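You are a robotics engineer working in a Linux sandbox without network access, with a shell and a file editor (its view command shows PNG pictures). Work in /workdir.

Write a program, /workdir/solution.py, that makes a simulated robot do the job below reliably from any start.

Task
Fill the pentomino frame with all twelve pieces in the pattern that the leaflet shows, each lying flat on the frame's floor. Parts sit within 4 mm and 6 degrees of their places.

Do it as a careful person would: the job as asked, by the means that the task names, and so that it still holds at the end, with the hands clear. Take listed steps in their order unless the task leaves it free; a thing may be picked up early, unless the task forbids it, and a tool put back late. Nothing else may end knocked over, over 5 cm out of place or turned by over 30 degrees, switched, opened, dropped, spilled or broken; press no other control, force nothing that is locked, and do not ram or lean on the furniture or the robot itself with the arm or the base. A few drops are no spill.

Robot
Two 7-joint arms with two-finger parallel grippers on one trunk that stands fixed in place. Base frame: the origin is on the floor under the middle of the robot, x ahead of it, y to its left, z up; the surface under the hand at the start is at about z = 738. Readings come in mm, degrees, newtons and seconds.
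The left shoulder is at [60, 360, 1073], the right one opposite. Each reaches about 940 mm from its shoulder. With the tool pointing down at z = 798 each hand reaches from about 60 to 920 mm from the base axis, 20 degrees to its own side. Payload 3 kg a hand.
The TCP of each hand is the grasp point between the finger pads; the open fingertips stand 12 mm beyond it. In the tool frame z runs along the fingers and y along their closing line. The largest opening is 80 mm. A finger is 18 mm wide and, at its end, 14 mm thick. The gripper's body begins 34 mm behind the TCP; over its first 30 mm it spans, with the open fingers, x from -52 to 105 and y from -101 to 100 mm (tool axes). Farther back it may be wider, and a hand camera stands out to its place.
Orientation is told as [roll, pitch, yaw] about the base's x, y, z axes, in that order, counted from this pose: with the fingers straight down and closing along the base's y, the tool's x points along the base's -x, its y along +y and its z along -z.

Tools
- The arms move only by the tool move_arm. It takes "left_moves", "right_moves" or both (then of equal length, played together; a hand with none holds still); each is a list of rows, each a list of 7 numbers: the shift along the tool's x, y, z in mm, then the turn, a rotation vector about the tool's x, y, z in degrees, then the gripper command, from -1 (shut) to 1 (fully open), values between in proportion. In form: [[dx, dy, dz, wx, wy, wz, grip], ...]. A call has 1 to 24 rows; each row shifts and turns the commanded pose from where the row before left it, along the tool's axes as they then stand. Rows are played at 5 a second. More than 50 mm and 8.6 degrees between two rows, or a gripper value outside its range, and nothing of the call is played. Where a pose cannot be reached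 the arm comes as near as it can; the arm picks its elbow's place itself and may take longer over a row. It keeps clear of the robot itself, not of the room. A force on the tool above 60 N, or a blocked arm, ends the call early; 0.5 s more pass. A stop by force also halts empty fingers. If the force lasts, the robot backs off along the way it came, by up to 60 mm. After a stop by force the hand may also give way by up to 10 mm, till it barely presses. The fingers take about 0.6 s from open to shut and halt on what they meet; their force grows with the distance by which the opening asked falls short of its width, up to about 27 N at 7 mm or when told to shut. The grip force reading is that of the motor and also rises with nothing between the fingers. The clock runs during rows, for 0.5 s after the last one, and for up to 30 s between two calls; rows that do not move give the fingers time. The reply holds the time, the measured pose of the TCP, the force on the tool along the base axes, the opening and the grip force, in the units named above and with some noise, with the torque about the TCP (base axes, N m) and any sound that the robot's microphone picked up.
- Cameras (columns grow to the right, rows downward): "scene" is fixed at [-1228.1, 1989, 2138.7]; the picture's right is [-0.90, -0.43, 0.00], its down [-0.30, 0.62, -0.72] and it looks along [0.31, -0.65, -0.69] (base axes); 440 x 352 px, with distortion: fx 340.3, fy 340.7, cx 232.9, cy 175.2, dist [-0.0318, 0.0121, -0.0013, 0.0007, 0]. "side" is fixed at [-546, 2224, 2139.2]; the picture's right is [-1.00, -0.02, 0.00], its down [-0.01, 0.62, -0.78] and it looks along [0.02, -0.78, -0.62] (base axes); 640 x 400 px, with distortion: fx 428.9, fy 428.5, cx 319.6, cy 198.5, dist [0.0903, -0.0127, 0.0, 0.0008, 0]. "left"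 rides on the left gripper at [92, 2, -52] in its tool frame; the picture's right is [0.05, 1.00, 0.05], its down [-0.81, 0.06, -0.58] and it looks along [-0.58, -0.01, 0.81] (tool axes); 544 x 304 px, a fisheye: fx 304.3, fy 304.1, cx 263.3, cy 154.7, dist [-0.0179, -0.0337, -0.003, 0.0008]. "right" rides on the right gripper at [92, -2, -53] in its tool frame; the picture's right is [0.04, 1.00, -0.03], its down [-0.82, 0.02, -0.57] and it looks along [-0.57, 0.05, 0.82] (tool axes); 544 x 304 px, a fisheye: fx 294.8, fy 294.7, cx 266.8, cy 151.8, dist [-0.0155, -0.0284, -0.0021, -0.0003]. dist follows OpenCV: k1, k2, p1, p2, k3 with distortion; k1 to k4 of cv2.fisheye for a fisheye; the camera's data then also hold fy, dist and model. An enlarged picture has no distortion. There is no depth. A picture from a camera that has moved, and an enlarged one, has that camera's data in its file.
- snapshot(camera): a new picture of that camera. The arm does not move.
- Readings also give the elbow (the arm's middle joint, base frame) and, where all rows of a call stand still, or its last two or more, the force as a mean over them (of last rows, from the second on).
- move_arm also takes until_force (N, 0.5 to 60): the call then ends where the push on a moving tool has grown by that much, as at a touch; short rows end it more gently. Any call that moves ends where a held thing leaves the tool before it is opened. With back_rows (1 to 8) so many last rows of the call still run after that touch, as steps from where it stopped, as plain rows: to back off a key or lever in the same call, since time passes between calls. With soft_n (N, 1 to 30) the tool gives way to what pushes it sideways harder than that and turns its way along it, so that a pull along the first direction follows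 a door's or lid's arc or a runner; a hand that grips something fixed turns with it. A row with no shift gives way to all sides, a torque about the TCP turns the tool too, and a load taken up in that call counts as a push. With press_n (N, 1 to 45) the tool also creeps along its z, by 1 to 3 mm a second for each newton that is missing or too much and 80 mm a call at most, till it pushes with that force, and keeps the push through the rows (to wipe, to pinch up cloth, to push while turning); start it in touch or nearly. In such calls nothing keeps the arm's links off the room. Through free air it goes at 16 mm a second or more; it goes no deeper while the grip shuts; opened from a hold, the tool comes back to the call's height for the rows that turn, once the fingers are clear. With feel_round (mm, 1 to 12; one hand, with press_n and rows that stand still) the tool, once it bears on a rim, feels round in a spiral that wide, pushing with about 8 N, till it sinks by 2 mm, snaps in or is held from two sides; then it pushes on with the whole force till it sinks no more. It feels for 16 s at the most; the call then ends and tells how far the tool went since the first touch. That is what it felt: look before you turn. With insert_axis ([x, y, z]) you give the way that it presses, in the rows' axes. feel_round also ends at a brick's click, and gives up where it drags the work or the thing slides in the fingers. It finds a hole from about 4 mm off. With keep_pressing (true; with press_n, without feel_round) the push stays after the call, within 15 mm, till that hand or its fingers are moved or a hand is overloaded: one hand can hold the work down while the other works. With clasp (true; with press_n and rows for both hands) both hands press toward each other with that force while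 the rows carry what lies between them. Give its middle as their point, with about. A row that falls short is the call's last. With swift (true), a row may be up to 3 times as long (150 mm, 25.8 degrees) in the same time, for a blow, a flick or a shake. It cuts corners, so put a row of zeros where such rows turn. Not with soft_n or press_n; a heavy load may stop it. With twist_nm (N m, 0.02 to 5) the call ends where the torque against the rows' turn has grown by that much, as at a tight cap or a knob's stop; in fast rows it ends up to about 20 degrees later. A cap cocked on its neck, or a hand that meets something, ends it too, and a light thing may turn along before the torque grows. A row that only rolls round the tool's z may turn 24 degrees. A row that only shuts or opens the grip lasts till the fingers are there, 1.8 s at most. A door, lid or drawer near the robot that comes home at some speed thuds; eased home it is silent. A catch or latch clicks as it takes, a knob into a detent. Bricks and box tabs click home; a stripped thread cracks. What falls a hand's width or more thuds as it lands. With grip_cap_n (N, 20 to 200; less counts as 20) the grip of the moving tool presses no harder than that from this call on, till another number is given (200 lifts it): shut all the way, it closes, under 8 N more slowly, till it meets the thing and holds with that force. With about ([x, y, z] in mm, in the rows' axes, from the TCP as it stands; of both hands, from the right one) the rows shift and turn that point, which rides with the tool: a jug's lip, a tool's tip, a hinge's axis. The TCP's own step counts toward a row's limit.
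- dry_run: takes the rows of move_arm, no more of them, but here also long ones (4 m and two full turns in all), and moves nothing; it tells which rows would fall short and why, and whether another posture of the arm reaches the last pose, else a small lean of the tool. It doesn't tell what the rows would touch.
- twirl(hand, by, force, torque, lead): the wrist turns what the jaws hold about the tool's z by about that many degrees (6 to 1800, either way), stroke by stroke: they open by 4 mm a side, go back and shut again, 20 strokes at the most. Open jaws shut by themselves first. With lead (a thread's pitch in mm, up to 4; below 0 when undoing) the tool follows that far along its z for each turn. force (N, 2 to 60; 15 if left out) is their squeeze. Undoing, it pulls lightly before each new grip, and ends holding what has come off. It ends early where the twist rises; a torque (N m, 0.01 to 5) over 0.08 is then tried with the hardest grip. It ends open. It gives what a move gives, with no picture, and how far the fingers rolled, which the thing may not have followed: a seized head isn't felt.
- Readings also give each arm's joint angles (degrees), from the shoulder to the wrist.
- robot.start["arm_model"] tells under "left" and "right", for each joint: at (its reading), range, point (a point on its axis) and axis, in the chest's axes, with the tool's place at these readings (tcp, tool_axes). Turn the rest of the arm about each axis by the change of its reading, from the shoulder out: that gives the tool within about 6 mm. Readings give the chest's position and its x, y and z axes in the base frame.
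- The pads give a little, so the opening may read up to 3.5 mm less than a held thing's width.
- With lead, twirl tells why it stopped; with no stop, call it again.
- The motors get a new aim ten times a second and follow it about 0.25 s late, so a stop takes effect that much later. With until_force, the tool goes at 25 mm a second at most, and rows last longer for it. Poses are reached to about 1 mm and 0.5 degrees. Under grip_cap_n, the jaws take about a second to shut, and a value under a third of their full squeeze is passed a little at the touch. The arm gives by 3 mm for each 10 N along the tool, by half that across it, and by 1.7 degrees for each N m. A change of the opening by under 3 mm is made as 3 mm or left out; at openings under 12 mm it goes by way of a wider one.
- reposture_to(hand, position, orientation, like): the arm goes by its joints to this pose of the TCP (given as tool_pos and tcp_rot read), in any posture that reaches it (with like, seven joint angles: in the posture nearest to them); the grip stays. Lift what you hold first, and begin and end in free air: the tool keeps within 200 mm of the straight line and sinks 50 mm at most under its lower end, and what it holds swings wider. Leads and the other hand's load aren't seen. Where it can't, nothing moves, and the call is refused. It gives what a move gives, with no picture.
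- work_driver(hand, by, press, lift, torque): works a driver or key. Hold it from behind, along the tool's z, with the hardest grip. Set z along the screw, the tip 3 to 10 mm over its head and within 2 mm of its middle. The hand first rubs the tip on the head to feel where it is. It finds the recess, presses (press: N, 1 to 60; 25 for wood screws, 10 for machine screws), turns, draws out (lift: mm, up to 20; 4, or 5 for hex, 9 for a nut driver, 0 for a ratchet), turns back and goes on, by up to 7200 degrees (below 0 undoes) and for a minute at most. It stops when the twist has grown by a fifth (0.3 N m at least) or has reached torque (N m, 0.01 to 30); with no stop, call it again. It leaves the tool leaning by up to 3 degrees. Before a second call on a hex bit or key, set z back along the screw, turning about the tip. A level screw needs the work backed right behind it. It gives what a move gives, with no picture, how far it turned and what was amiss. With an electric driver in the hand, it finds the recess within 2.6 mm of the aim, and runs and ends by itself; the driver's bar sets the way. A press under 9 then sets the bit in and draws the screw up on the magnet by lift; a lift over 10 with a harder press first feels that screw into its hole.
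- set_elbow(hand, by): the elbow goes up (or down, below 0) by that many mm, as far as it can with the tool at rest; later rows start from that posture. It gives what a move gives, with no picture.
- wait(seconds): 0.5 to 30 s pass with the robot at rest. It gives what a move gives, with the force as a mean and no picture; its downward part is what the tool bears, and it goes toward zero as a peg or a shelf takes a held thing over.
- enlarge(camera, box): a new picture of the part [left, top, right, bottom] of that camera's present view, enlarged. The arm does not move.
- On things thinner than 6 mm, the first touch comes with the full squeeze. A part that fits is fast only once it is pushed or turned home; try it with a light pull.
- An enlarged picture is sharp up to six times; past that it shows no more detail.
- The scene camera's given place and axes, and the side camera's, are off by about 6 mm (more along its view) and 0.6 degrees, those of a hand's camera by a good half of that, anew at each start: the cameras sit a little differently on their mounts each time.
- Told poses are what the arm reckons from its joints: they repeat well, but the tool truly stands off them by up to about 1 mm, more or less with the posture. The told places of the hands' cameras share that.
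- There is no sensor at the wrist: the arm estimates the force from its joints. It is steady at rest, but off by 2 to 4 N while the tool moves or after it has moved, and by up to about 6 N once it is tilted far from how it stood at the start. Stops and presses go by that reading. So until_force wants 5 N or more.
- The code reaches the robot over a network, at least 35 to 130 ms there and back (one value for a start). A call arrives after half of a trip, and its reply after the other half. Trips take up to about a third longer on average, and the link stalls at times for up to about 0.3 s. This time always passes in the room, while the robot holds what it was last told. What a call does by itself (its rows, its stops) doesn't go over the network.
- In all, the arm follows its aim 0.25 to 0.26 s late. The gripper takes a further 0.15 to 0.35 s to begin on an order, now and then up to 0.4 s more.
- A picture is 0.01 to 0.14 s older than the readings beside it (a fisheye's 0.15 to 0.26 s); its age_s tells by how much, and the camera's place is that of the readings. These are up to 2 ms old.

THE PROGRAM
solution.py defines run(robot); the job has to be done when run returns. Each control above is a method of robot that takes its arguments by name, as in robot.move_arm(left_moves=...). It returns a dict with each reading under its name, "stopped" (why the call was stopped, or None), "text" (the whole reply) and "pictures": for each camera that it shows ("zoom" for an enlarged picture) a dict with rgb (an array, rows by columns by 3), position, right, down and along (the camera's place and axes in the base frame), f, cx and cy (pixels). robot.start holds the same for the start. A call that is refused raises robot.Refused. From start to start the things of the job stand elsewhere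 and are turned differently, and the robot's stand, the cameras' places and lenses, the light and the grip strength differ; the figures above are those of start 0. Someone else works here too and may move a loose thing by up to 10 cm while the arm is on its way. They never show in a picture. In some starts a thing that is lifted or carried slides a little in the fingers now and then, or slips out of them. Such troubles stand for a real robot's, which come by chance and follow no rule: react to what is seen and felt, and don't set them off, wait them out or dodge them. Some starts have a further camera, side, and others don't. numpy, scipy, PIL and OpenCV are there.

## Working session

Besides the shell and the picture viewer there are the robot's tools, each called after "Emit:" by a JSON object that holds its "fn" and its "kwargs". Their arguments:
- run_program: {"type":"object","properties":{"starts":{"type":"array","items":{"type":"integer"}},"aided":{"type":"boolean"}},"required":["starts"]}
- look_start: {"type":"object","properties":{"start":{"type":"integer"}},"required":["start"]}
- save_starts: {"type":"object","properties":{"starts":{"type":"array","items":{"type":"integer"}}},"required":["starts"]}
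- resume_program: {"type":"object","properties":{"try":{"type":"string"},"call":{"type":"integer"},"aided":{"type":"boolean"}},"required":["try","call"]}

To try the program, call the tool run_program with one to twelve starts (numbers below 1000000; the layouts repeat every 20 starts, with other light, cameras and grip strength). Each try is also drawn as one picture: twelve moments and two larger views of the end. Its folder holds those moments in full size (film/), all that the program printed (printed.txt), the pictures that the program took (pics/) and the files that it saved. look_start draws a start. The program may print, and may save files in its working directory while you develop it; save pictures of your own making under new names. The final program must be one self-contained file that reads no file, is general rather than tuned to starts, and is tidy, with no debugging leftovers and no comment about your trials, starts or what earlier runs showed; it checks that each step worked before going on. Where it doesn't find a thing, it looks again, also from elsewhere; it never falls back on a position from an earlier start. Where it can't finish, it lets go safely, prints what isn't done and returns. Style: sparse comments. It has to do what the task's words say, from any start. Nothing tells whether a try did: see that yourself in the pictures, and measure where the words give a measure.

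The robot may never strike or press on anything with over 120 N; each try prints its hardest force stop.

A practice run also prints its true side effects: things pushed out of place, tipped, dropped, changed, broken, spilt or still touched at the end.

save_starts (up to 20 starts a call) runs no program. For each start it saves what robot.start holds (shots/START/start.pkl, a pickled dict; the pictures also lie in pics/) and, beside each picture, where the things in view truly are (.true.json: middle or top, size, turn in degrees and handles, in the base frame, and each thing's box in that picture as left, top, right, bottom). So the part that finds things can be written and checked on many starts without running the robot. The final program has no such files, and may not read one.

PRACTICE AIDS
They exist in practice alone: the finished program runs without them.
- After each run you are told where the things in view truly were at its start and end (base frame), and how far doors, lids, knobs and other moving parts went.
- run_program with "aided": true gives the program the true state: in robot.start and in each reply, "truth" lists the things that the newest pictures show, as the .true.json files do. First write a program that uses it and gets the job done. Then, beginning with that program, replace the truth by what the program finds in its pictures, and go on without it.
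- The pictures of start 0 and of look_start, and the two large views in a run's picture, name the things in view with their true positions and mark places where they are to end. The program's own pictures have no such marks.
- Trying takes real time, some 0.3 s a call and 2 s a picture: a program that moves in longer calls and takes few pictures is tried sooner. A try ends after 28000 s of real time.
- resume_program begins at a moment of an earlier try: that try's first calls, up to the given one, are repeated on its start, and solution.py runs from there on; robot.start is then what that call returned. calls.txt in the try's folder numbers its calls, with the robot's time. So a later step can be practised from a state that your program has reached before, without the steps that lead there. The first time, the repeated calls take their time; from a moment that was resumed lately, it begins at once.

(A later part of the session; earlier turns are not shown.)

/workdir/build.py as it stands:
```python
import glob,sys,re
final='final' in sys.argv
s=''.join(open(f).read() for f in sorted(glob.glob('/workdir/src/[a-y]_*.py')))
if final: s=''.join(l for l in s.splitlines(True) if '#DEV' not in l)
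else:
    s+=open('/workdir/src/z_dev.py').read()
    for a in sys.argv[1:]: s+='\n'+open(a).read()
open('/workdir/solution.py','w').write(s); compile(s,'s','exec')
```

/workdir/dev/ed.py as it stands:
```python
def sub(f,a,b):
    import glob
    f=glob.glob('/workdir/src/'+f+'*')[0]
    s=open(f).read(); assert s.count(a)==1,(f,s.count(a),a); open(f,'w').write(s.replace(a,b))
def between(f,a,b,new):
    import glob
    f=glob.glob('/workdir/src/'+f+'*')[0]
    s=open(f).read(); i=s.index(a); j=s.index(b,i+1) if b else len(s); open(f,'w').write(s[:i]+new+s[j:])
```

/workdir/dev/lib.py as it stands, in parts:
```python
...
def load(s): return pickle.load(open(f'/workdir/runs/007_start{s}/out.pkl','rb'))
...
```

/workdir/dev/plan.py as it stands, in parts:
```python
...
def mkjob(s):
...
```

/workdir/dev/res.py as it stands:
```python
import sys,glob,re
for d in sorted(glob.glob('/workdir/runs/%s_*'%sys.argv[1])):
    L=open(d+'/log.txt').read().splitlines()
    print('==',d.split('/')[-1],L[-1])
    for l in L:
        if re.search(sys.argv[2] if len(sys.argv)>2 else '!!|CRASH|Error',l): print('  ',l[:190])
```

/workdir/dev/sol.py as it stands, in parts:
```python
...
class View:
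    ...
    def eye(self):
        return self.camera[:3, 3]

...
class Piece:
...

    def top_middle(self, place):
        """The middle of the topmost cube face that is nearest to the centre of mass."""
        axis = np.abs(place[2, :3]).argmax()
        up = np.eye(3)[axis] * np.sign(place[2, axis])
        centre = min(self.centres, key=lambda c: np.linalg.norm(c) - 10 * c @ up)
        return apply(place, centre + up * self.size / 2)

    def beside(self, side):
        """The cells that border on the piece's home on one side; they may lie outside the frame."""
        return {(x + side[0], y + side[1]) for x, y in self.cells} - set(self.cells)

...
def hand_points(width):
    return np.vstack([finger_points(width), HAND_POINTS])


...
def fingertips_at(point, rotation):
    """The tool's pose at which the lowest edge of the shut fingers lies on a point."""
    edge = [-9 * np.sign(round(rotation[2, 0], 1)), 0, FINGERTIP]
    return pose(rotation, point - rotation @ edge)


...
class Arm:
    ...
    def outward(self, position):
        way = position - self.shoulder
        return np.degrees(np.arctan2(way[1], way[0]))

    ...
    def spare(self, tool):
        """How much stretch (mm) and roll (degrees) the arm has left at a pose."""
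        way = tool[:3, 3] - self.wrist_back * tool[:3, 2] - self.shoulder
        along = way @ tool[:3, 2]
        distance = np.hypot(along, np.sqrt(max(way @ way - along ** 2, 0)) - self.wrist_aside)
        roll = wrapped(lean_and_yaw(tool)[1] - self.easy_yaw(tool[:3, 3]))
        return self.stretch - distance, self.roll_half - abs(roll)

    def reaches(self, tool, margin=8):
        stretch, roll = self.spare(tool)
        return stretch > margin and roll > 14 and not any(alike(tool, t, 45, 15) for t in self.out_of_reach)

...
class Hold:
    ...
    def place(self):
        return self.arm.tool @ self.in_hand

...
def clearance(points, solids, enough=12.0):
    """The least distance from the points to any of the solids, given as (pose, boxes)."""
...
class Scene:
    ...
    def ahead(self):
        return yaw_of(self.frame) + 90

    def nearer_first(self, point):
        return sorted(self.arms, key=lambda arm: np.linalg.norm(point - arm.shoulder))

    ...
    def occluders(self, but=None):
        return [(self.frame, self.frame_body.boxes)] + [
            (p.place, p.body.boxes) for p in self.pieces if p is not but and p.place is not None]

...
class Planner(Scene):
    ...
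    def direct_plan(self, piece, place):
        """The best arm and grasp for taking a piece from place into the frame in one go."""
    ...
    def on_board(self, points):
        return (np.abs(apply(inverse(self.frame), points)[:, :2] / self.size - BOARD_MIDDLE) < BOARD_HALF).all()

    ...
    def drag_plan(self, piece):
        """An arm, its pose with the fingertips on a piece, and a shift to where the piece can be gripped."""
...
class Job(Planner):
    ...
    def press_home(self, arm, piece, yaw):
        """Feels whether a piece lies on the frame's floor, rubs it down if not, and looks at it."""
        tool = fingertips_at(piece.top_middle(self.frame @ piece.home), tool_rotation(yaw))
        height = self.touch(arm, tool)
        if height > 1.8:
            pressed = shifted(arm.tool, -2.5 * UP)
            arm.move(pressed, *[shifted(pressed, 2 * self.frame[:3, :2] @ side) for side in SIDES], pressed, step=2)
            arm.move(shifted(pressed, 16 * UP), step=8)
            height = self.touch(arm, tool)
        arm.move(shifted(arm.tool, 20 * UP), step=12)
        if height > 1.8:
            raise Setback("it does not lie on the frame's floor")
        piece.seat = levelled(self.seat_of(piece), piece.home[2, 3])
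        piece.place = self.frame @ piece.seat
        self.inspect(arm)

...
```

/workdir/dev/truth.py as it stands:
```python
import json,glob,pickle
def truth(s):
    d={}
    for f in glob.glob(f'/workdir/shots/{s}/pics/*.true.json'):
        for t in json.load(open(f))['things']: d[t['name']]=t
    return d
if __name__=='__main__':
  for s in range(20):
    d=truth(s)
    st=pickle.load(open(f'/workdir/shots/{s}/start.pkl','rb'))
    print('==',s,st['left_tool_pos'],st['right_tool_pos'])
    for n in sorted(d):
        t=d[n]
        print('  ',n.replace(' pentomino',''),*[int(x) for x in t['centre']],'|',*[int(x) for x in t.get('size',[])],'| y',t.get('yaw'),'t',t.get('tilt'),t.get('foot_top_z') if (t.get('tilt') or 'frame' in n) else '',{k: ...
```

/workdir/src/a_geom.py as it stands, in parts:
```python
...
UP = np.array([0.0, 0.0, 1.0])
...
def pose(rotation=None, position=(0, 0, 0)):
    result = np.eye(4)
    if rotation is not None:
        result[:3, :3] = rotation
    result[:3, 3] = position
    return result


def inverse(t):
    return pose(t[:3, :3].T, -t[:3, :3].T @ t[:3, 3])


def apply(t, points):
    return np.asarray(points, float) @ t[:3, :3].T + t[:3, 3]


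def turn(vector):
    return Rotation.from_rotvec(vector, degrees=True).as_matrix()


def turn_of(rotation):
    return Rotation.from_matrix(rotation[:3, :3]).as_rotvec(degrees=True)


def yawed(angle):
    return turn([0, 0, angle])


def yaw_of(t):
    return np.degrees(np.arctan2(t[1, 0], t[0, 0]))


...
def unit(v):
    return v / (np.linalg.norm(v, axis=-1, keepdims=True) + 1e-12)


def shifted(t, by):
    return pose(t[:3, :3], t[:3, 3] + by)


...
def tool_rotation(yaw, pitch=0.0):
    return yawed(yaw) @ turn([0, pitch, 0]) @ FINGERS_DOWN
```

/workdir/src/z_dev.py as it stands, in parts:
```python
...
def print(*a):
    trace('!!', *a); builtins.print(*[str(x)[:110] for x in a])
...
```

```bash
cd /workdir/dev && cat > e2.py <<'E'
from ed import *
between('j_','    def drag_plan','    def leeway','''    def drag_plan(self, piece):
        """An arm, its pose with the fingertips on a piece, and a shift toward more room or nearer by."""
        solids, neighbours = self.solids(piece), self.occluders(piece)
        point, corners = piece.top_middle(piece.place), apply(piece.place, piece.body.corners)
        needed = min(4.0, clearance(corners, neighbours) - 0.5)
        shifts = []
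        for way in range(0, 360, 15):
            for length in range(10, 151, 10):
                shift = length * yawed(way)[:, 0]
                if clearance(corners + shift, neighbours) < needed:
                    break
                if length > 10 and self.on_board((point + shift)[None]):
                    shifts.append(shift)

        def cost(shift):
            far = min(np.linalg.norm((point + shift - arm.shoulder)[:2]) for arm in self.arms)
            behind = apply(inverse(self.frame), point + shift)[1]
            return (max(far, 750) + max(behind, 140) + 0.3 * np.linalg.norm(shift)
                    - 3 * clearance(corners + shift + 5 * UP, neighbours, 30))

        shifts.sort(key=cost)
        handy = (shift for shift in shifts[:60] if self.direct_plan(piece, shifted(piece.place, shift)))
        postures = itertools.product((0, -15, -28, -40), self.nearer_first(point), (0, -30, 30, -70, 70))
        tools = [(arm, fingertips_at(point, tool_rotation(arm.outward(point) + yaw, pitch)))
                 for pitch, arm, yaw in postures]
        for shift in itertools.chain(handy, shifts):
            for arm, tool in tools:
                hand = apply(tool, hand_points(0))
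                if (arm.reaches(tool) and arm.reaches(shifted(tool, shift))
                        and all(clearance(hand + share * shift, solids) > 3 for share in np.linspace(0, 1, 12))):
                    return arm, tool, shift
        return None

''')
E
python3 e2.py; python3 plan.py 0 2 13; cd ..; python3 build.py
```

```text
0 FAIL L(u-164 v211 t0 d734 drag [-95.26  55.     0.  ] lean0) W(u411 v-59 t17 d515 lean40) 1s
2 N(u-188 v177 t0 d806 lean10) F(u414 v47 t18 d577 lean38) FAIL I(u-27 v227 t0 d862 NODRAG) 7s
13 FAIL I(u-53 v212 t0 d808 drag [-70.   0.   0.] lean15) 1s
```

```bash
cd /workdir/dev && cat > t.py <<'E'
from plan import *
job=mkjob(2)
for q in job.pieces[:10]: q.seat=q.home; q.place=job.frame@q.home
q=job.pieces[10]; pt=q.top_middle(q.place); S=job.solids(q)
print(pt,yaw_of(inverse(job.frame)@q.place),job.size,job.ahead())
for pitch in (-15,-28,-34,-40,-48):
  for arm in job.arms:
    r=[]
    for yaw in (0,-15,15,-30,30):
        tool=fingertips_at(pt,tool_rotation(arm.outward(pt)+yaw,pitch)); r.append((round(arm.spare(tool)[0]),round(clearance(apply(tool,hand_points(0)),S))))
    print(pitch,arm.hand,round(arm.outward(pt)),r)
E
python3 t.py
```

```text
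[861.   -41.   776.54] -71.00000000000001 19.071559999999998 -7.0
-15 left -27 [(-51, -4), (-52, -21), (-52, 12), (-56, -32), (-56, 8)]
-15 right 22 [(-18, -15), (-19, 4), (-19, -28), (-23, 12), (-23, -35)]
-28 left -27 [(-17, 11), (-20, -7), (-20, 12), (-27, -20), (-27, 12)]
-28 right 22 [(16, 0), (13, 12), (13, -16), (6, 12), (6, -25)]
-34 left -27 [(-6, 3), (-9, -1), (-9, 3), (-16, -15), (-16, 3)]
-34 right 22 [(27, 3), (24, 3), (24, -10), (17, 3), (17, -21)]
-40 left -27 [(2, -5), (0, -5), (0, -5), (-8, -10), (-8, -5)]
-40 right 22 [(34, -5), (32, -5), (32, -5), (25, -5), (25, -17)]
-48 left -27 [(8, -9), (7, -9), (7, -9), (1, -9), (1, -9)]
-48 right 22 [(40, -9), (39, -9), (39, -9), (33, -9), (33, -15)]
```

```bash
cd /workdir/dev && cat > e3.py <<'E'
from ed import *
between('f_','    def top_middle','    def beside','''    def top_faces(self, place):
        """The middles of the topmost cube faces, those nearest to the centre of mass first."""
        axis = np.abs(place[2, :3]).argmax()
        up = np.eye(3)[axis] * np.sign(place[2, axis])
        top = self.centres[self.centres @ up > (self.centres @ up).max() - 1]
        return apply(place, sorted(top, key=np.linalg.norm) + up * self.size / 2)

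''')
sub('k_','piece.top_middle(self.frame @ piece.home)','piece.top_faces(self.frame @ piece.home)[0]')
sub('j_','piece.top_middle(piece.place), apply','piece.place[:3, 3], apply')
between('j_','        postures = itertools','    def leeway','''        postures = itertools.product(piece.top_faces(piece.place), (0, -15, -26, -33),
                                     (0, -10, 10, -20, 20, -40, 40, -90, 90), self.nearer_first(point))
        tools = [(arm, fingertips_at(face, tool_rotation(self.ahead() + yaw, pitch))) for face, pitch, yaw, arm in postures]
        hand = hand_points(0)

        def free(arm, tool):
            return arm.reaches(tool) and clearance(apply(tool, hand), solids) > 3

        tools = [(arm, tool) for arm, tool in tools if free(arm, tool)]
        for shift in itertools.chain(handy, shifts):
            for arm, tool in tools:
                if all(free(arm, shifted(tool, share * shift)) for share in np.linspace(1, 0, 12)):
                    return arm, tool, shift
        return None

''')
E
python3 e3.py; python3 plan.py 0 2 13; cd ..; python3 build.py
```

```text
0 FAIL L(u-164 v211 t0 d734 drag [-95.26  55.     0.  ] lean0) W(u411 v-59 t17 d515 lean40) 1s
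2 N(u-188 v177 t0 d806 lean10) F(u414 v47 t18 d577 lean38) FAIL I(u-27 v227 t0 d862 drag [-106.07  106.07    0.  ] lean33) 2s
13 FAIL I(u-53 v212 t0 d808 drag [-70.   0.   0.] lean15) 1s
```

Emit:
{"fn": "run_program", "kwargs": {"starts": [0,2,13]}}

```text
start 0: the program ran to its end; ended at 668 s after 493 calls; force stops 0; side effects: none; picture: runs/009_start0/film.png
truly, at the start (base frame, mm): blue pentomino middle [711.0, 38.0, 761.0], turned -130.0 degrees; yellow pentomino middle [754.0, -307.0, 761.0], turned 47.0 degrees; green pentomino middle [570.0, -213.0, 761.0], turned -164.0 degrees; red pentomino middle [580.0, -363.0, 758.0], turned 27.0 degrees; cream pentomino middle [556.0, 451.0, 761.0], turned -30.0 degrees; purple pentomino middle [688.0, -126.0, 761.0], turned 52.0 degrees; black pentomino middle [752.0, 171.0, 761.0], turned -128.0 degrees; pink pentomino middle [793.0, -107.0, 761.0], turned 95.0 degrees; orange pentomino middle [472.0, 310.0, 761.0], turned -104.0 degrees; teal pentomino middle [670.0, 221.0, 761.0], turned 87.0 degrees; brown pentomino middle [786.0, 247.0, 761.0], turned 121.0 degrees; beige pentomino middle [542.0, 332.0, 761.0], turned -33.0 degrees; pentomino frame middle [591.0, 54.0, 762.0], turned -84.0 degrees; orange t-shirt middle [579.0, 594.0, 786.0], its own corners (two of the hem, then the upper outer ends) [[522.0, 565.0, 744.0], [572.0, 607.0, 743.0], [680.0, 596.0, 743.0], [611.0, 542.0, 743.0]], the middle of its top edge [617.0, 586.0, 798.0], 15% lying open; pentomino board middle [662.0, 62.0, 749.0], turned -84.0 degrees; t-shirt box middle [586.0, 602.0, 767.0], turned -174.0 degrees
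truly, at the end (base frame, mm): blue pentomino middle [555.0, 129.0, 773.0], turned -84.0 degrees; yellow pentomino middle [559.0, 101.0, 773.0], turned 96.0 degrees; green pentomino middle [563.0, 63.0, 773.0], turned 95.0 degrees; red pentomino middle [566.0, 24.0, 773.0], turned -84.0 degrees; cream pentomino middle [560.0, -7.0, 773.0], turned -84.0 degrees; purple pentomino middle [587.0, 6.0, 773.0], turned -84.0 degrees; black pentomino middle [610.0, -30.0, 773.0], turned -84.0 degrees; pink pentomino middle [599.0, 85.0, 773.0], turned -85.0 degrees; orange pentomino middle [605.0, 114.0, 773.0], turned -85.0 degrees; teal pentomino middle [621.0, 50.0, 773.0], turned -84.0 degrees; brown pentomino middle [624.0, 117.0, 773.0], turned -84.0 degrees; beige pentomino middle [635.0, 12.0, 773.0], turned -84.0 degrees; orange t-shirt middle [580.0, 593.0, 784.0], its own corners (two of the hem, then the upper outer ends) [[522.0, 565.0, 744.0], [572.0, 607.0, 743.0], [680.0, 596.0, 743.0], [611.0, 542.0, 743.0]], the middle of its top edge [626.0, 586.0, 789.0], 15% lying open; t-shirt box middle [586.0, 602.0, 767.0], turned -174.0 degrees
Piece F: stopped in row 18 (right hand): the held thing left the tool; the commanded pose is now the measured 
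All twelve pieces are in place.

start 2: the program ran to its end; ended at 557 s after 374 calls; force stops 0; side effects: none; picture: runs/009_start2/film.png
truly, at the start (base frame, mm): blue pentomino middle [748.0, -181.0, 767.0], turned 109.0 degrees; yellow pentomino middle [792.0, -274.0, 767.0], turned 174.0 degrees; green pentomino middle [776.0, 273.0, 767.0], turned -135.0 degrees; red pentomino middle [499.0, -229.0, 754.0], turned 51.0 degrees; cream pentomino middle [607.0, -316.0, 767.0], turned -178.0 degrees; purple pentomino middle [703.0, 162.0, 767.0], turned -163.0 degrees; black pentomino middle [861.0, -41.0, 767.0], turned -168.0 degrees; pink pentomino middle [632.0, -457.0, 763.0], turned -178.0 degrees; orange pentomino middle [833.0, 126.0, 767.0], turned 68.0 degrees; teal pentomino middle [796.0, -46.0, 767.0], turned -179.0 degrees; brown pentomino middle [499.0, 42.0, 754.0], turned -148.0 degrees; beige pentomino middle [564.0, 115.0, 767.0], turned 110.0 degrees; pentomino frame middle [632.0, -40.0, 768.0], turned -97.0 degrees; pentomino board middle [703.0, -48.0, 755.0], turned -97.0 degrees
truly, at the end (base frame, mm): blue pentomino middle [613.0, 39.0, 778.0], turned -96.0 degrees; yellow pentomino middle [610.0, 10.0, 778.0], turned -96.0 degrees; green pentomino middle [776.0, 273.0, 767.0], turned -135.0 degrees; red pentomino middle [498.0, -228.0, 754.0], turned 51.0 degrees; cream pentomino middle [607.0, -316.0, 767.0], turned -178.0 degrees; purple pentomino middle [703.0, 162.0, 767.0], turned -163.0 degrees; black pentomino middle [861.0, -41.0, 767.0], turned -168.0 degrees; pink pentomino middle [577.0, -216.0, 767.0], turned -97.0 degrees; orange pentomino middle [658.0, 14.0, 778.0], turned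 -97.0 degrees; teal pentomino middle [620.0, 220.0, 767.0], turned -16.0 degrees; brown pentomino middle [677.0, 12.0, 778.0], turned -97.0 degrees; beige pentomino middle [564.0, 115.0, 767.0], turned 110.0 degrees; pentomino frame middle [632.0, -40.0, 768.0], turned -97.0 degrees; pentomino board middle [703.0, -48.0, 755.0], turned -97.0 degrees; orange t-shirt middle [737.0, 486.0, 788.0], its own corners (two of the hem, then the upper outer ends) [[673.0, 473.0, 750.0], [732.0, 504.0, 749.0], [835.0, 470.0, 749.0], [749.0, 438.0, 749.0]], the middle of its top edge [778.0, 467.0, 788.0], 16% lying open
 of its pose
Piece F: the arm fell short of its pose
Piece F: the arm fell short of its pose
Piece F: the arm fell short of its pose
Piece F: the arm fell short of its pose
Piece F: the frame is not where it was
Piece F: the frame is not where it was
Piece T: the frame is not where it was
Piece T: the frame is not where it was
Piece T: the frame is not where it was
Piece T: the frame is not where it was
Piece T: the frame is not where it was
Piece T: the frame is not where it was
Piece T: the frame is not where it was
Piece T: the frame is not where it was
Piece Z: the frame is not where it was
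Piece Z: the frame is not where it was
Piece Z: the frame is not where it was
Piece Z: the frame is not where it was
Piece Z: the frame is not where it was
Piece Z: the frame is not where it was
Piece Z: the frame is not where it was
Piece Z: the frame is not where it was
Piece P: the frame is not where it was
Piece P: the frame is not where it was
Piece P: the frame is not where it was
Piece P: the frame is not where it was
Piece P: the frame is not where it was
Piece P: the frame is not where it was
Piece P: the frame is not where it was
Piece P: the frame is not where it was
Piece V: the frame is not where it was
Piece V: the frame is not where it was
Piece V: the frame is not where it was
Piece V: the frame is not where it was
Piece V: the frame is not where it was
Piece V: the frame is not where it was
Piece V: the frame is not where it was
Piece V: the frame is not where it was
Piece W: the frame is not where it was
Piece W: the frame is not where it was
Piece W: the frame is not where it was
Piece W: the frame is not where it was
Piece W: the frame is not where it was
Piece W: the frame is not where it was
Piece W: the frame is not where it was
Piece W: the frame is not where it was
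Piece I: the frame is not where it was
Piece I: the frame is not where it was
Piece I: the frame is not where it was
Piece I: the frame is not where it was
Piece I: the frame is not where it was
Piece I: the frame is not where it was
Piece I: the frame is not where it was
Piece I: the frame is not where it was
Piece Y: the frame is not where it was
Piece Y: the frame is not where it was
Piece Y: the frame is not where it was
Piece Y: the frame is not where it was
Piece Y: the frame is not where it was
Piece Y: the frame is not where it was
Piece Y: the frame is not where it was
Piece Y: the frame is not where it was
Not done: pieces F, T, Z, P, V, W, I, Y are not in their places.

start 13: the program ran to its end; ended at 930 s after 608 calls; force stops 2, the hardest at 60 N; side effects: none; picture: runs/009_start13/film.png
truly, at the start (base frame, mm): blue pentomino middle [702.0, 441.0, 767.0], turned 76.0 degrees; yellow pentomino middle [683.0, 248.0, 767.0], turned 106.0 degrees; green pentomino middle [578.0, -151.0, 767.0], turned -92.0 degrees; red pentomino middle [766.0, 239.0, 767.0], turned 18.0 degrees; cream pentomino middle [551.0, -298.0, 767.0], turned 113.0 degrees; purple pentomino middle [703.0, -121.0, 767.0], turned -124.0 degrees; black pentomino middle [827.0, 105.0, 767.0], turned -162.0 degrees; pink pentomino middle [721.0, -270.0, 767.0], turned 1.0 degrees; orange pentomino middle [487.0, 270.0, 761.0], turned -164.0 degrees; teal pentomino middle [828.0, -175.0, 767.0], turned 99.0 degrees; brown pentomino middle [557.0, 407.0, 767.0], turned -17.0 degrees; beige pentomino middle [747.0, 16.0, 767.0], turned -136.0 degrees; pentomino frame middle [619.0, 37.0, 768.0], turned -86.0 degrees; orange t-shirt middle [623.0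, 578.0, 793.0], its own corners (two of the hem, then the upper outer ends) [[564.0, 549.0, 750.0], [616.0, 590.0, 749.0], [723.0, 576.0, 749.0], [651.0, 523.0, 749.0]], the middle of its top edge [659.0, 568.0, 805.0], 15% lying open; t-shirt box middle [630.0, 584.0, 776.0], turned -176.0 degrees; pentomino board middle [690.0, 42.0, 755.0], turned -86.0 degrees
truly, at the end (base frame, mm): blue pentomino middle [585.0, 112.0, 778.0], turned -86.0 degrees; yellow pentomino middle [587.0, 83.0, 778.0], turned -176.0 degrees; green pentomino middle [591.0, 46.0, 778.0], turned -86.0 degrees; red pentomino middle [594.0, 7.0, 778.0], turned -86.0 degrees; cream pentomino middle [585.0, -22.0, 778.0], turned -86.0 degrees; purple pentomino middle [614.0, -12.0, 778.0], turned -86.0 degrees; black pentomino middle [824.0, 137.0, 767.0], turned -161.0 degrees; pink pentomino middle [627.0, 68.0, 778.0], turned -86.0 degrees; orange pentomino middle [635.0, 96.0, 778.0], turned -86.0 degrees; teal pentomino middle [649.0, 31.0, 778.0], turned -86.0 degrees; brown pentomino middle [654.0, 98.0, 778.0], turned -86.0 degrees; beige pentomino middle [661.0, -7.0, 778.0], turned -86.0 degrees; orange t-shirt middle [623.0, 578.0, 793.0], its own corners (two of the hem, then the upper outer ends) [[564.0, 549.0, 750.0], [616.0, 590.0, 749.0], [723.0, 576.0, 749.0], [651.0, 523.0, 749.0]], the middle of its top edge [659.0, 568.0, 805.0], 15% lying open; t-shirt box middle [630.0, 584.0, 776.0], turned -176.0 degrees
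Piece L: it is not where it was seen
Piece L: it is not where it was seen
Piece N: it is not where it was seen
Piece N: it is not where it was seen
Piece N: it cannot be gripped where it lies
Piece V: it is not where it was seen
Piece I: it is not where it was seen
Piece I: it is not where it was seen
Piece I: it is not where it was seen
Piece I: it is not where it was seen
Piece I: it is not where it was seen
Piece I: it is not where it was seen
Piece I: it is not where it was seen
Not done: pieces I are not in their places.
```

```bash
cd /workdir; sed -i 's/            if odd: trace(.*/            if odd: trace("   >", " | ".join(odd).replace("the force on the tool changed by as much as was asked; the commanded pose now lies on the row\\x27s line, as far along as the tool got", "TOUCH")[:260])/' src/z_dev.py; python3 dev/res.py 009 'CRASH'; grep -v "the frame is not\|found" runs/009_start2/log.txt | awk '$1>125' | head -60 | cut -c1-200
```

```text
== 009_start0 493 end: real 647.73 cpu 41.53 sim 668.30
== 009_start13 608 end: real 771.73 cpu 98.70 sim 930.30
== 009_start2 374 end: real 455.38 cpu 42.94 sim 556.60
126 hover 0.95 150.68 [0.97 0.78 -0.07 -0.00 -0.00 0.01]
127 lineup 0 room 2.57 gap 2.22 [0.19 0.33 -0.09] depth 5.32
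128 lower 12.55 [-0.50 0.12 0.01 -0.09]
130 lower 6.92 [-0.67 0.16 0.64 0.01]
132 held 0.93 72.50 [0.09 -0.07 -0.04 -0.05 0.09 -0.04] swing 0.17
132 home [0.38 0.37 5.90 -0.15 -0.19 0.05]
137    > stopped in row 7 (right hand): the force on the tool changed by as much as was asked; the commanded pose now lies on the row's line, as far along as the tool got
137 touch -0.21
141 reg 0.97 [0.01 0.26 -0.23 -0.03 0.04 0.06]
141   seat U 0.92 [0.74 -0.09 -0.16]
143 close X right 0.99 (792 -275 767) yaw 174 tilt 0
145 above 0.99 86.00 [-0.14 0.43 0.14 0.04 0.14 0.01]
148 pick X right -1.11 w 56.71 lean 0.00
150 held 0.95 67.75 [-0.13 0.42 0.12 0.03 0.20 -0.05] swing 0.38
150 entry [3.28 -0.09 0.03] [-0.00 1.00] [0.00 -1.00] yaw 89.95
152 held 0.97 67.75 [0.09 0.06 -0.04 0.22 -0.21 0.00] swing -0.38
153 hover 0.97 137.53 [0.88 0.59 -0.30 0.00 -0.00 -0.02]
156 lineup 2 room 0.57 gap 0.57 [-0.07 -0.17 -0.35] depth 6.05
157 lower 12.55 [-0.06 -0.62 -0.62 -0.04]
159 lower 7.65 [0.17 -0.40 -0.02 -0.22]
161 held 0.98 68.00 [0.13 0.01 -0.14 0.06 -0.04 -0.09] swing -0.07
161 home [0.39 0.02 6.77 -0.09 0.05 0.37]
166    > stopped in row 6 (right hand): the force on the tool changed by as much as was asked; the commanded pose now lies on the row's line, as far along as the tool got
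166 touch -0.31
170 reg 0.94 [-0.51 0.03 -0.55 0.13 -0.09 0.19]
170   seat L 0.82 [0.80 0.55 -0.29]
170   seat U 0.85 [0.56 0.27 0.28]
170   seat X 0.91 [0.26 0.52 0.34]
172 close F right 0.88 (631 -458 762) yaw -177 tilt 18
174 above 0.97 96.00 [-0.24 0.23 0.09 -0.06 0.12 -0.23]
177 pick F right -0.72 w 18.52 lean 37.96
179 held 0.95 64.50 [0.32 0.53 -0.24 -0.22 -0.10 0.16] swing -0.34
179 lay (576 -219 768) yaw -67 tilt 2 pitch 54.00
180    > the right forearm leant on something, up to 106 N | hardest press of base, trunk or arm so far: 71 N | stops so far: 1 | stopped in row 21 (right hand): the arm was block
180 !! Piece F: stopped in row 21 (right hand): the arm was blocked (forearm on something outside); the commanded pose is now the measured one
181    > hardest press of base, trunk or arm so far: 71 N | stops so far: 1
181 lay (578 -218 768) yaw -97 tilt 2 pitch 54.00
182    > hardest press of base, trunk or arm so far: 71 N | stops so far: 1
183    > hardest press of base, trunk or arm so far: 71 N | stops so far: 1
184    > hardest press of base, trunk or arm so far: 71 N | stops so far: 1
185    > hardest press of base, trunk or arm so far: 71 N | stops so far: 1
186    > hardest press of base, trunk or arm so far: 71 N | stops so far: 1
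187    > hardest press of base, trunk or arm so far: 71 N | stops so far: 1
188    > hardest press of base, trunk or arm so far: 71 N | stops so far: 1
190 reg 0.97 [0.40 -0.68 -1.04 -0.09 -0.02 0.06]
190   seat L 0.96 [0.46 0.48 -0.08]
190   seat N 0.97 [0.29 1.10 0.23]
191    > the right forearm leant on something, up to 69 N | hardest press of base, trunk or arm so far: 71 N | stops so far: 2 | stopped in row 7 (right hand): the arm was blocked
192    > the right forearm leant on something, up to 38 N | hardest press of base, trunk or arm so far: 71 N | stops so far: 3 | stopped in row 1 (right hand): the arm was blocked
192 !! Piece F: stopped in row 1 (right hand): the arm was blocked (forearm on something outside); the commanded pose is now the measured one
193    > hardest press of base, trunk or arm so far: 71 N | stops so far: 3
195 reg 0.96 [0.16 -0.65 -1.15 -0.04 -0.03 0.05]
196    > the right forearm leant on something, up to 95 N | hardest press of base, trunk or arm so far: 71 N | stops so far: 4 | stopped in row 7 (right hand): the arm was blocked
197    > hardest press of base, trunk or arm so far: 71 N | stops so far: 4
199    > the right forearm leant on something, up to 150 N | hardest press of base, trunk or arm so far: 111 N | stops so far: 5 | stopped in row 2 (right hand): the arm was block
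200    > hardest press of base, trunk or arm so far: 111 N | stops so far: 5
202    > hardest press of base, trunk or arm so far: 111 N | stops so far: 5
203    > hardest press of base, trunk or arm so far: 111 N | stops so far: 5
205    > the right forearm leant on something, up to 61 N | hardest press of base, trunk or arm so far: 111 N | stops so far: 6 | stopped in row 6 (right hand): the arm was blocke
205 !! Piece F: stopped in row 6 (right hand): the arm was blocked (forearm on something outside); the commanded pose is now the measured one
```

```bash
cd /workdir/dev && cat > elb.py <<'E'
import sys,pickle,numpy as np,glob
st,C=pickle.load(open(glob.glob('/workdir/runs/'+sys.argv[1])[0]+'/rec.pkl','rb'))
h=sys.argv[2]; a,b=int(sys.argv[3]),int(sys.argv[4]); last=None
for n in range(a,min(b,len(C))+1):
    nm,k,r=C[n-1]
    if h+'_elbow' in r:
        e=np.r_[r[h+'_joint angles']]
        if last is None or np.abs(e-last).max()>float(sys.argv[5]):
            f=lambda x:' '.join('%4.0f'%v for v in x)
            print(n,f(r[h+'_tool_pos']),'|',f(r[h+'_tcp_rot']),'| q',f(e),'| el',f(r[h+'_elbow'])); last=e
E
python3 elb.py 009_start2 right 1 215 25; python3 -c "
import pickle
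st=pickle.load(open('/workdir/shots/2/start.pkl','rb'))
for h in ('left','right'): print(st['arm_model'][h])"
```

```text
1  531 -272  996 |    0    0   -0 | q    5   -6    5  137    1   49   10 | el  108 -348 1396
2  583  -48 1075 |    0   10   -0 | q   16   16   15   96    1   77   31 | el  212 -294 1355
4  409 -390 1062 |    0   -0    0 | q   -0  -36   -5  154   -2   62   -3 | el  -56 -366 1378
18  656  -48 1001 |   -0   20   -6 | q   17   39   11   71    4   88   32 | el  304 -268 1270
20  625  -30  922 |   -0    0  -62 | q   30   28   -0  102    0   50   93 | el  250 -249 1314
22  640  -50  917 |    0    0  114 | q    3   32   28  101  -19   52  -74 | el  287 -308 1302
25  632  -42  893 |    0    0    4 | q   21   31    9  103   -6   47   29 | el  271 -265 1303
33  410 -389 1063 |   -0   -0    0 | q   10  -36  -14  153  -10   62    3 | el  -57 -402 1375
39  590 -145 1124 |    0   10   -6 | q   22    8   -1   99    5   82   26 | el  177 -315 1375
43  512   39  836 |    0    0   32 | q   37   29    5  116   -4   35   12 | el  237 -219 1308
52  687   19  823 |    0    0   83 | q   22   51   12   79  -13   52  -45 | el  330 -233 1207
67  650  -46  909 |    0   15   -6 | q   25   38    2   85    8   69   29 | el  296 -249 1270
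70  407 -391 1059 |    0   -0   -0 | q    8  -36  -13  154   -8   62    2 | el  -59 -396 1375
114  748 -184  849 |   -0   -0  -71 | q   19   44   -6   87    5   49   82 | el  326 -277 1244
123  612   40  823 |    0    0   84 | q   15   45   24   95  -24   46  -34 | el  318 -256 1244
139  651  -46  909 |    0   15   -6 | q   16   39   12   85    1   69   32 | el  306 -269 1267
151  609    8  821 |    0   -0   83 | q   12   42   24  100  -24   42  -35 | el  315 -273 1258
168  651  -46  909 |   -0   15   -6 | q   16   39   12   84    0   70   33 | el  307 -269 1267
171  634 -457  839 |   -0    0   91 | q  -27   27   17  120  -14   34  -91 | el  262 -436 1318
173  629 -423  795 |   -3   38   91 | q    5   33   -4  118  -59   43  -41 | el  301 -346 1293
180  557 -224  846 |   -4   50 -163 | q  -61   44   64  138 -162   26  -58 | el  245 -538 1274
182  553 -214  801 |    0   54  174 | q  -47   47   60  144 -148   61  -47 | el  289 -502 1257
187  633  -71  898 |    2    4   21 | q  -32   71   80   98  -68   80   40 | el  361 -451 1163
191  537 -199  982 |    0    7   -3 | q  -64   58   94  124  -54   79   59 | el  250 -562 1246
193  650  -45  908 |    0   15   -6 | q  -21   70   75   81  -54   86   60 | el  373 -396 1159
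196  535 -203  980 |    1    8   -3 | q  -65   56   94  125  -52   77   58 | el  244 -558 1257
203  591 -145 1124 |   -0   10   -6 | q  -47   45   92   96  -37   93   55 | el  271 -468 1298
205  573 -298 1124 |    0   10   -6 | q  -74   46  103  108  -38   93   43 | el  196 -545 1305
206  651  -46  908 |   -0   15   -6 | q  -19   63   67   82  -46   82   57 | el  365 -382 1187
209  521 -226  993 |    0    6   -2 | q  -74   44   97  130  -44   70   51 | el  199 -542 1306
212  650  -45  909 |   -0   15   -6 | q  -17   61   64   82  -43   80   55 | el  362 -376 1197
215  511 -238  998 |    0    5   -2 | q  -80   41  101  133  -40   68   47 | el  174 -537 1323
{'at': [15.33, -8.5, 4.9, 125.61, 0.84, 62.85, 19.86], 'range': [[-164.0, 164.0], [-99.0, 99.0], [-164.0, 164.0], [6.0, 174.0], [-164.0, 164.0], [-33.0, 179.0], [-209.0, 119.0]], 'point': [[60.0, 360.0, 0.0], [60.0, 360.0, 0.0], [14.9, 372.4, 312.5], [91.5, 344.1, 324.7], [448.0, 214.4, 222.9], [448.0, 214.4, 222.9], [530.8, 184.6, 115.9]], 'axis': [[0.0, 0.0, -1.0], [0.2644, 0.9644, 0.0], [0.1426, -0.0391, -0.989], [0.3449, 0.9386, 0.0126], [-0.8373, 0.3015, 0.4562], [0.3386, 0.9409, -0.0004], [0.0, 0.0004, 1.0]], 'slides': [False, False, False, False, False, False, False], 'tcp': [530.8, 184.6, 15.9], 'tool_axes': [[-1.0, -0.0012, 0.0], [-0.0012, 1.0, -0.0004], [0.0, -0.0004, -1.0]]}
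{'at': [5.25, -5.98, 5.31, 137.44, 0.83, 48.57, 10.17], 'range': [[-164.0, 164.0], [-99.0, 99.0], [-164.0, 164.0], [6.0, 174.0], [-164.0, 164.0], [-33.0, 179.0], [-209.0, 119.0]], 'point': [[60.0, -360.0, 0.0], [60.0, -360.0, 0.0], [27.2, -363.0, 314.3], [107.9, -347.9, 322.8], [444.8, -287.2, 130.3], [444.8, -287.2, 130.3], [531.3, -271.8, 23.2]], 'axis': [[0.0, 0.0, 1.0], [-0.0916, 0.9958, 0.0], [-0.1037, -0.0095, 0.9946], [-0.1828, 0.9831, -0.0096], [0.7377, 0.1307, -0.6624], [-0.1734, 0.9849, 0.0012], [-0.001, 0.0011, -1.0]], 'slides': [False, False, False, False, False, False, False], 'tcp': [531.2, -271.7, -76.8], 'tool_axes': [[-1.0, 0.0032, 0.001], [0.0032, 1.0, 0.0011], [-0.001, 0.0011, -1.0]]}
```

View /workdir/runs/009_start2/film.png

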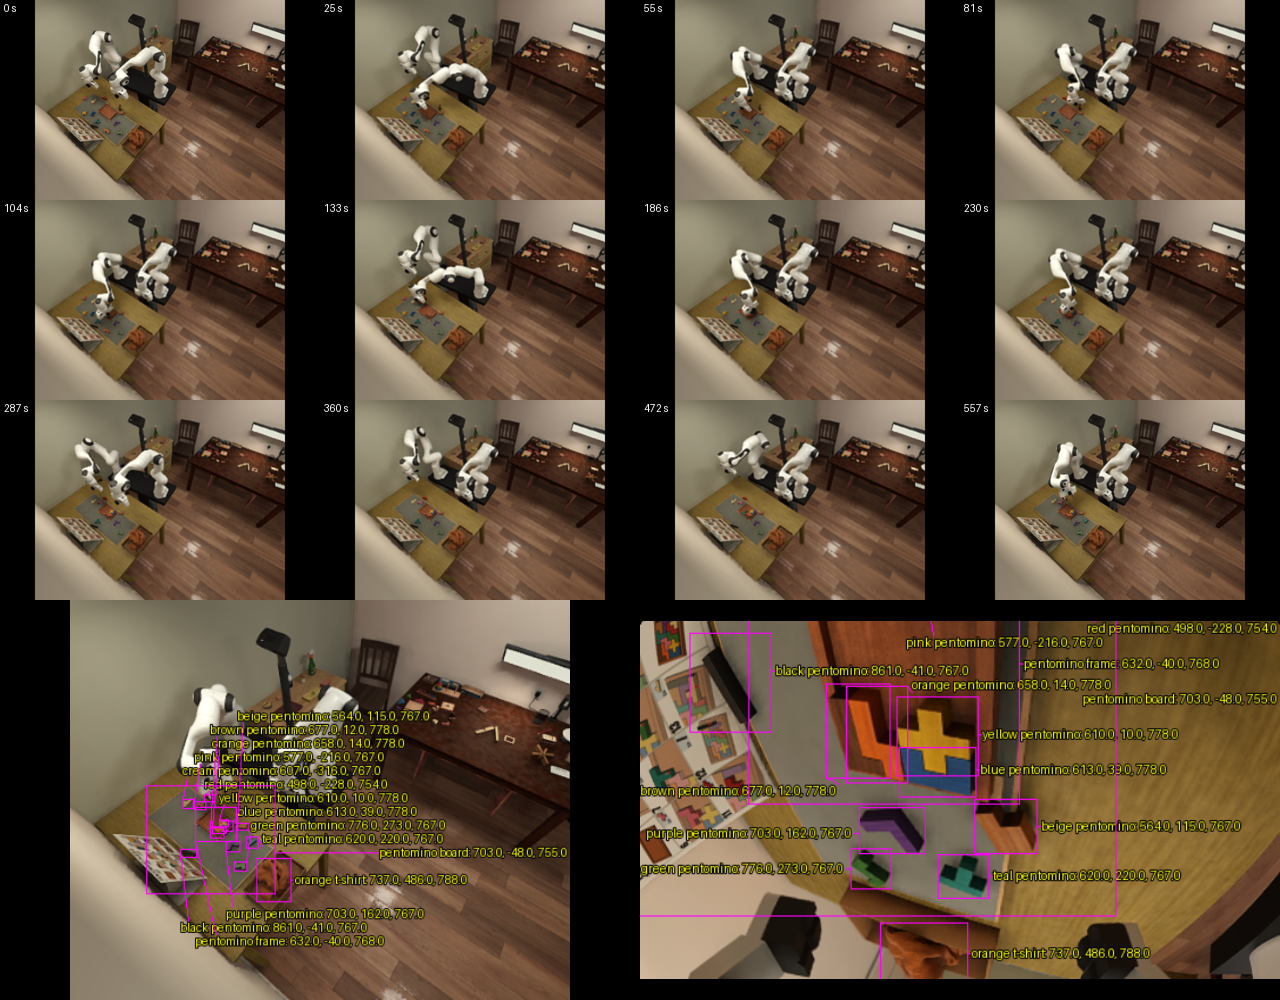

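```bash
cd /workdir/dev && cat > kin.py <<'E'
from lib import *
class Kin:
    def __init__(s,st,h):
        m=st['arm_model'][h]; s.q0=np.array(m['at']); s.P=np.array(m['point'])+st['chest position']; s.A=unit(np.array(m['axis']))
        s.T=pose(np.array(m['tool_axes']).T,np.array(m['tcp'])+st['chest position']); s.rng=np.array(m['range'])
    def fk(s,q):
        Rs=turn(s.A*(q-s.q0)[:,None]); T=np.eye(4); P=[];A=[]
        for R,p,a in zip(Rs,s.P,s.A):
            P.append(apply(T,p)); A.append(T[:3,:3]@a); T=T@pose(R,p-R@p)
        return T@s.T,np.array(P),np.array(A)
    def follow(s,q,goal,W=np.ones(7)):
        for _ in range(3):
            T,P,A=s.fk(q); J=np.c_[np.cross(A,T[:3,3]-P)/1000,A].T*W
            e=np.r_[(goal[:3,3]-T[:3,3])/1000,np.radians(turn_of(goal@inverse(T)))]
            q=q+np.degrees(W*(J.T@np.linalg.solve(J@J.T+1e-4*np.eye(6),e)))
        return q
if __name__=='__main__':
  for run in sys.argv[1:]:
    st,C=pickle.load(open(f'/workdir/runs/{run}/rec.pkl','rb')); prev=st; E=[]
    K={h:Kin(st,h) for h in ('left','right')}
    for n,(nm,k,r) in enumerate(C,1):
        if nm=='move_arm':
            h='left' if 'left_moves' in k else 'right'; q0=q=np.array(prev[h+'_joint angles']); T=K[h].fk(q)[0]
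            if not r['stopped']:
                for row in k[h+'_moves']:
                    T=T@pose(turn(row[3:6]),row[:3]); q=K[h].follow(q,T)
                d=K[h].fk(q)[1][3]-r[h+'_elbow']
                if np.abs(q-q0).max()>15: E.append(np.linalg.norm(d))
                if np.linalg.norm(d)>25 and n<400: print(n,h,np.round(q0),np.round(q),np.round(r[h+'_joint angles']),np.round(d))
        if 'left_elbow' in r: prev=r
    print(run,len(E),np.percentile(E,[50,90,99]))
    for h in K: print(h,'max |elbow y|',max(abs(r[h+'_elbow'][1]) for _,_,r in C if 'left_elbow' in r))
E
python3 kin.py 009_start0 009_start13 | tail -30; python3 kin.py 009_start2 | head -8
```

```text
009_start0 90 [ 1.81  3.94 10.16]
left max |elbow y| 534.0
right max |elbow y| 440.2
009_start13 177 [ 2.04  7.91 23.84]
left max |elbow y| 556.9
right max |elbow y| 401.0
290 right [-114.  -12.  130.   98.   13.   83.   20.] [-141.  -61.  153.   67.   36.   49.  -39.] [-134.  -66.  140.   66.   51.   54.  -44.] [ 11. -23.  15.]
334 right [-111.  -57.  126.   92.   51.   59.    6.] [-132.  -43.  152.  105.   75.   45. -116.] [-124.  -47.  141.  104.   82.   51. -117.] [ 14. -29.  13.]
347 right [-127.  -72.  161.   68.  -47.  -22. -124.] [-211.  -62.  240.  112.  -14.   16.  -56.] [-138.  -57.  164.   77.  -86.  -33.  -33.] [  46. -280.    7.]
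348 right [-138.  -57.  164.   77.  -86.  -33.  -33.] [ 273. -279.  -84.  234. -280. -232.  270.] [-140.  -54.  164.   68. -112.  -32.   25.] [-313. -494.  -81.]
350 right [-140.  -54.  164.   68. -112.  -32.   25.] [-120.  -98.   39.    0. -102.  -67.   72.] [-116.  -66.  146.   49. -162.  -32.   71.] [ 21.  -8. -47.]
352 right [-116.  -66.  146.   49. -162.  -32.   71.] [-142.  -59.  193.   71. -198.    2.    3.] [-129.  -54.  164.   72. -125.  -12.  -22.] [ 27. -14. -28.]
354 right [-129.  -54.  164.   72. -125.  -12.  -22.] [ -27. -157.   83.  215.  -63.  -42.  -34.] [-108.  -77.  122.   47. -130.  -32.   26.] [-248. -146. -315.]
358 right [-105.  -75.  126.   58. -127.  -25.   20.] [-157.  -88.   97.  -13.  -93.  -94.  187.] [-119.  -64.  152.   53. -163.  -32.   61.] [ 136. -211.  -76.]
```

```bash
cd /workdir && grep -E "found|close|!!|drag|lay|> " runs/009_start13/log.txt | grep -v "changed by as much" | awk '!(/found/ && $4>0.85) && !/> stops so far/' | cut -c1-220 | head -60; echo; grep -E -A3 "drag|!!" runs/009_start0/log.txt | cut -c1-150; grep -E " F " runs/009_start0/log.txt | cut -c1-150
```

```text
40 found Z 0.85 (576 -153 769) yaw 89 tilt 13
40 found I 0.85 (827 105 767) yaw 19 tilt 0
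43 close L left 0.61 (558 408 767) yaw -17 tilt 0
43 !! Piece L: it is not where it was seen
52 found I 0.83 (827 105 767) yaw 19 tilt 0
55 close L left 0.60 (557 408 767) yaw -17 tilt 0
55 !! Piece L: it is not where it was seen
64 found X 0.84 (690 254 759) yaw -71 tilt 43
67 close L left 0.96 (558 408 767) yaw -17 tilt 0
95 close N left 0.45 (492 257 741) yaw -167 tilt 98
95 !! Piece N: it is not where it was seen
110 close N left 0.49 (482 258 727) yaw -163 tilt 90
110 !! Piece N: it is not where it was seen
125 close N left 0.66 (492 277 734) yaw 32 tilt 109
125 !! Piece N: it cannot be gripped where it lies
137 found X 0.83 (692 257 749) yaw -71 tilt 33
137 found W 0.85 (766 239 767) yaw 19 tilt 0
139 close N right 0.98 (489 270 761) yaw -164 tilt 12
167 close U left 0.94 (702 441 767) yaw 76 tilt 0
196 close X left 0.99 (684 247 767) yaw 16 tilt 0
225 close F right 0.99 (722 -271 767) yaw 1 tilt 0
254 close T right 0.99 (829 -175 767) yaw 99 tilt 0
283 close Z right 0.89 (578 -152 767) yaw -92 tilt 0
310 close P right 0.97 (748 16 767) yaw -136 tilt 0
339 close V right 0.53 (739 -104 746) yaw 148 tilt 100
339 !! Piece V: it is not where it was seen
354 close V right 0.90 (757 -86 767) yaw -126 tilt 0
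383 close W left 0.99 (766 237 767) yaw 18 tilt 0
411 close I left 0.99 (827 105 767) yaw 18 tilt 0
415 drag I left [-70.00 0.00 0.00] lean 15.00
419 close I left 0.98 (829 107 767) yaw -161 tilt 0
423 drag I left [-77.27 20.71 0.00] lean 15.00
427 close I left 0.17 (789 133 754) yaw -69 tilt 0
427 !! Piece I: it is not where it was seen
439 found I 0.84 (827 110 767) yaw -161 tilt 0
442 close I left 0.99 (828 111 767) yaw -161 tilt 0
446 drag I left [-77.27 20.71 0.00] lean 15.00
450 close I left 0.18 (777 144 767) yaw 101 tilt 0
450 !! Piece I: it is not where it was seen
465 close I left 0.96 (827 114 767) yaw -161 tilt 0
469 drag I left [-70.00 0.00 0.00] lean 15.00
473 close I left 0.24 (786 140 768) yaw 51 tilt 59
473 !! Piece I: it is not where it was seen
488 close I left 0.99 (829 117 767) yaw 20 tilt 0
492 drag I left [-77.27 20.71 0.00] lean 15.00
497 close Y right 0.99 (552 -298 767) yaw 113 tilt 0
530 close I left 0.28 (779 150 762) yaw 87 tilt 72
530 !! Piece I: it is not where it was seen
545 close I left 0.99 (828 121 767) yaw 19 tilt 0
549 drag I left [-77.27 20.71 0.00] lean 15.00
553 close I left 0.90 (827 126 767) yaw -161 tilt 0
557 drag I left [-77.27 20.71 0.00] lean 15.00
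561 close I left 0.17 (779 153 767) yaw -71 tilt 0
561 !! Piece I: it is not where it was seen
576 close I left 0.98 (827 129 767) yaw 19 tilt 0
580 drag I left [-77.27 20.71 0.00] lean 15.00
584 close I left 0.20 (777 161 767) yaw -77 tilt 0
584 !! Piece I: it is not where it was seen
599 close I left 0.98 (827 133 767) yaw 19 tilt 0
603 drag I left [-77.27 20.71 0.00] lean 15.00

47 drag L left [-77.78 77.78 0.00] lean 0.00
51 close L left 0.98 (735 305 761) yaw 121 tilt 0
53 above 0.98 90.00 [0.53 0.53 0.54 0.04 -0.10 0.21]
56 pick L left -1.16 w 18.66 lean 0.00
--
187 !! Piece F: stopped in row 18 (right hand): the held thing left the tool; the commanded pose is now the measured one
192 reg 0.94 [-0.58 1.05 0.06 -0.03 0.02 -0.08]
201 found F 0.98 (688 3 771) yaw 160 tilt 27
201 found T 0.98 (672 223 757) yaw 90 tilt 7
--
493 !! All twelve pieces are in place.
493 end: real 647.73 cpu 41.53 sim 668.30
40 found F 0.98 (794 -109 761) yaw 94 tilt 0
179 close F right 0.98 (795 -107 761) yaw 95 tilt 0
184 pick F right -1.23 w 57.13 lean 0.00
201 found F 0.98 (688 3 771) yaw 160 tilt 27
205 close F left 0.91 (685 4 774) yaw 159 tilt 28
210 pick F left -1.09 w 37.89 lean 27.96
220 close F left 0.96 (571 -117 761) yaw 6 tilt 0
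225 pick F left -1.23 w 57.13 lean 0.00
248   seat F 0.97 [1.67 0.37 0.87]
277   seat F 0.95 [0.25 -0.19 -0.31]
306   seat F 0.99 [-1.05 0.64 -0.47]
```

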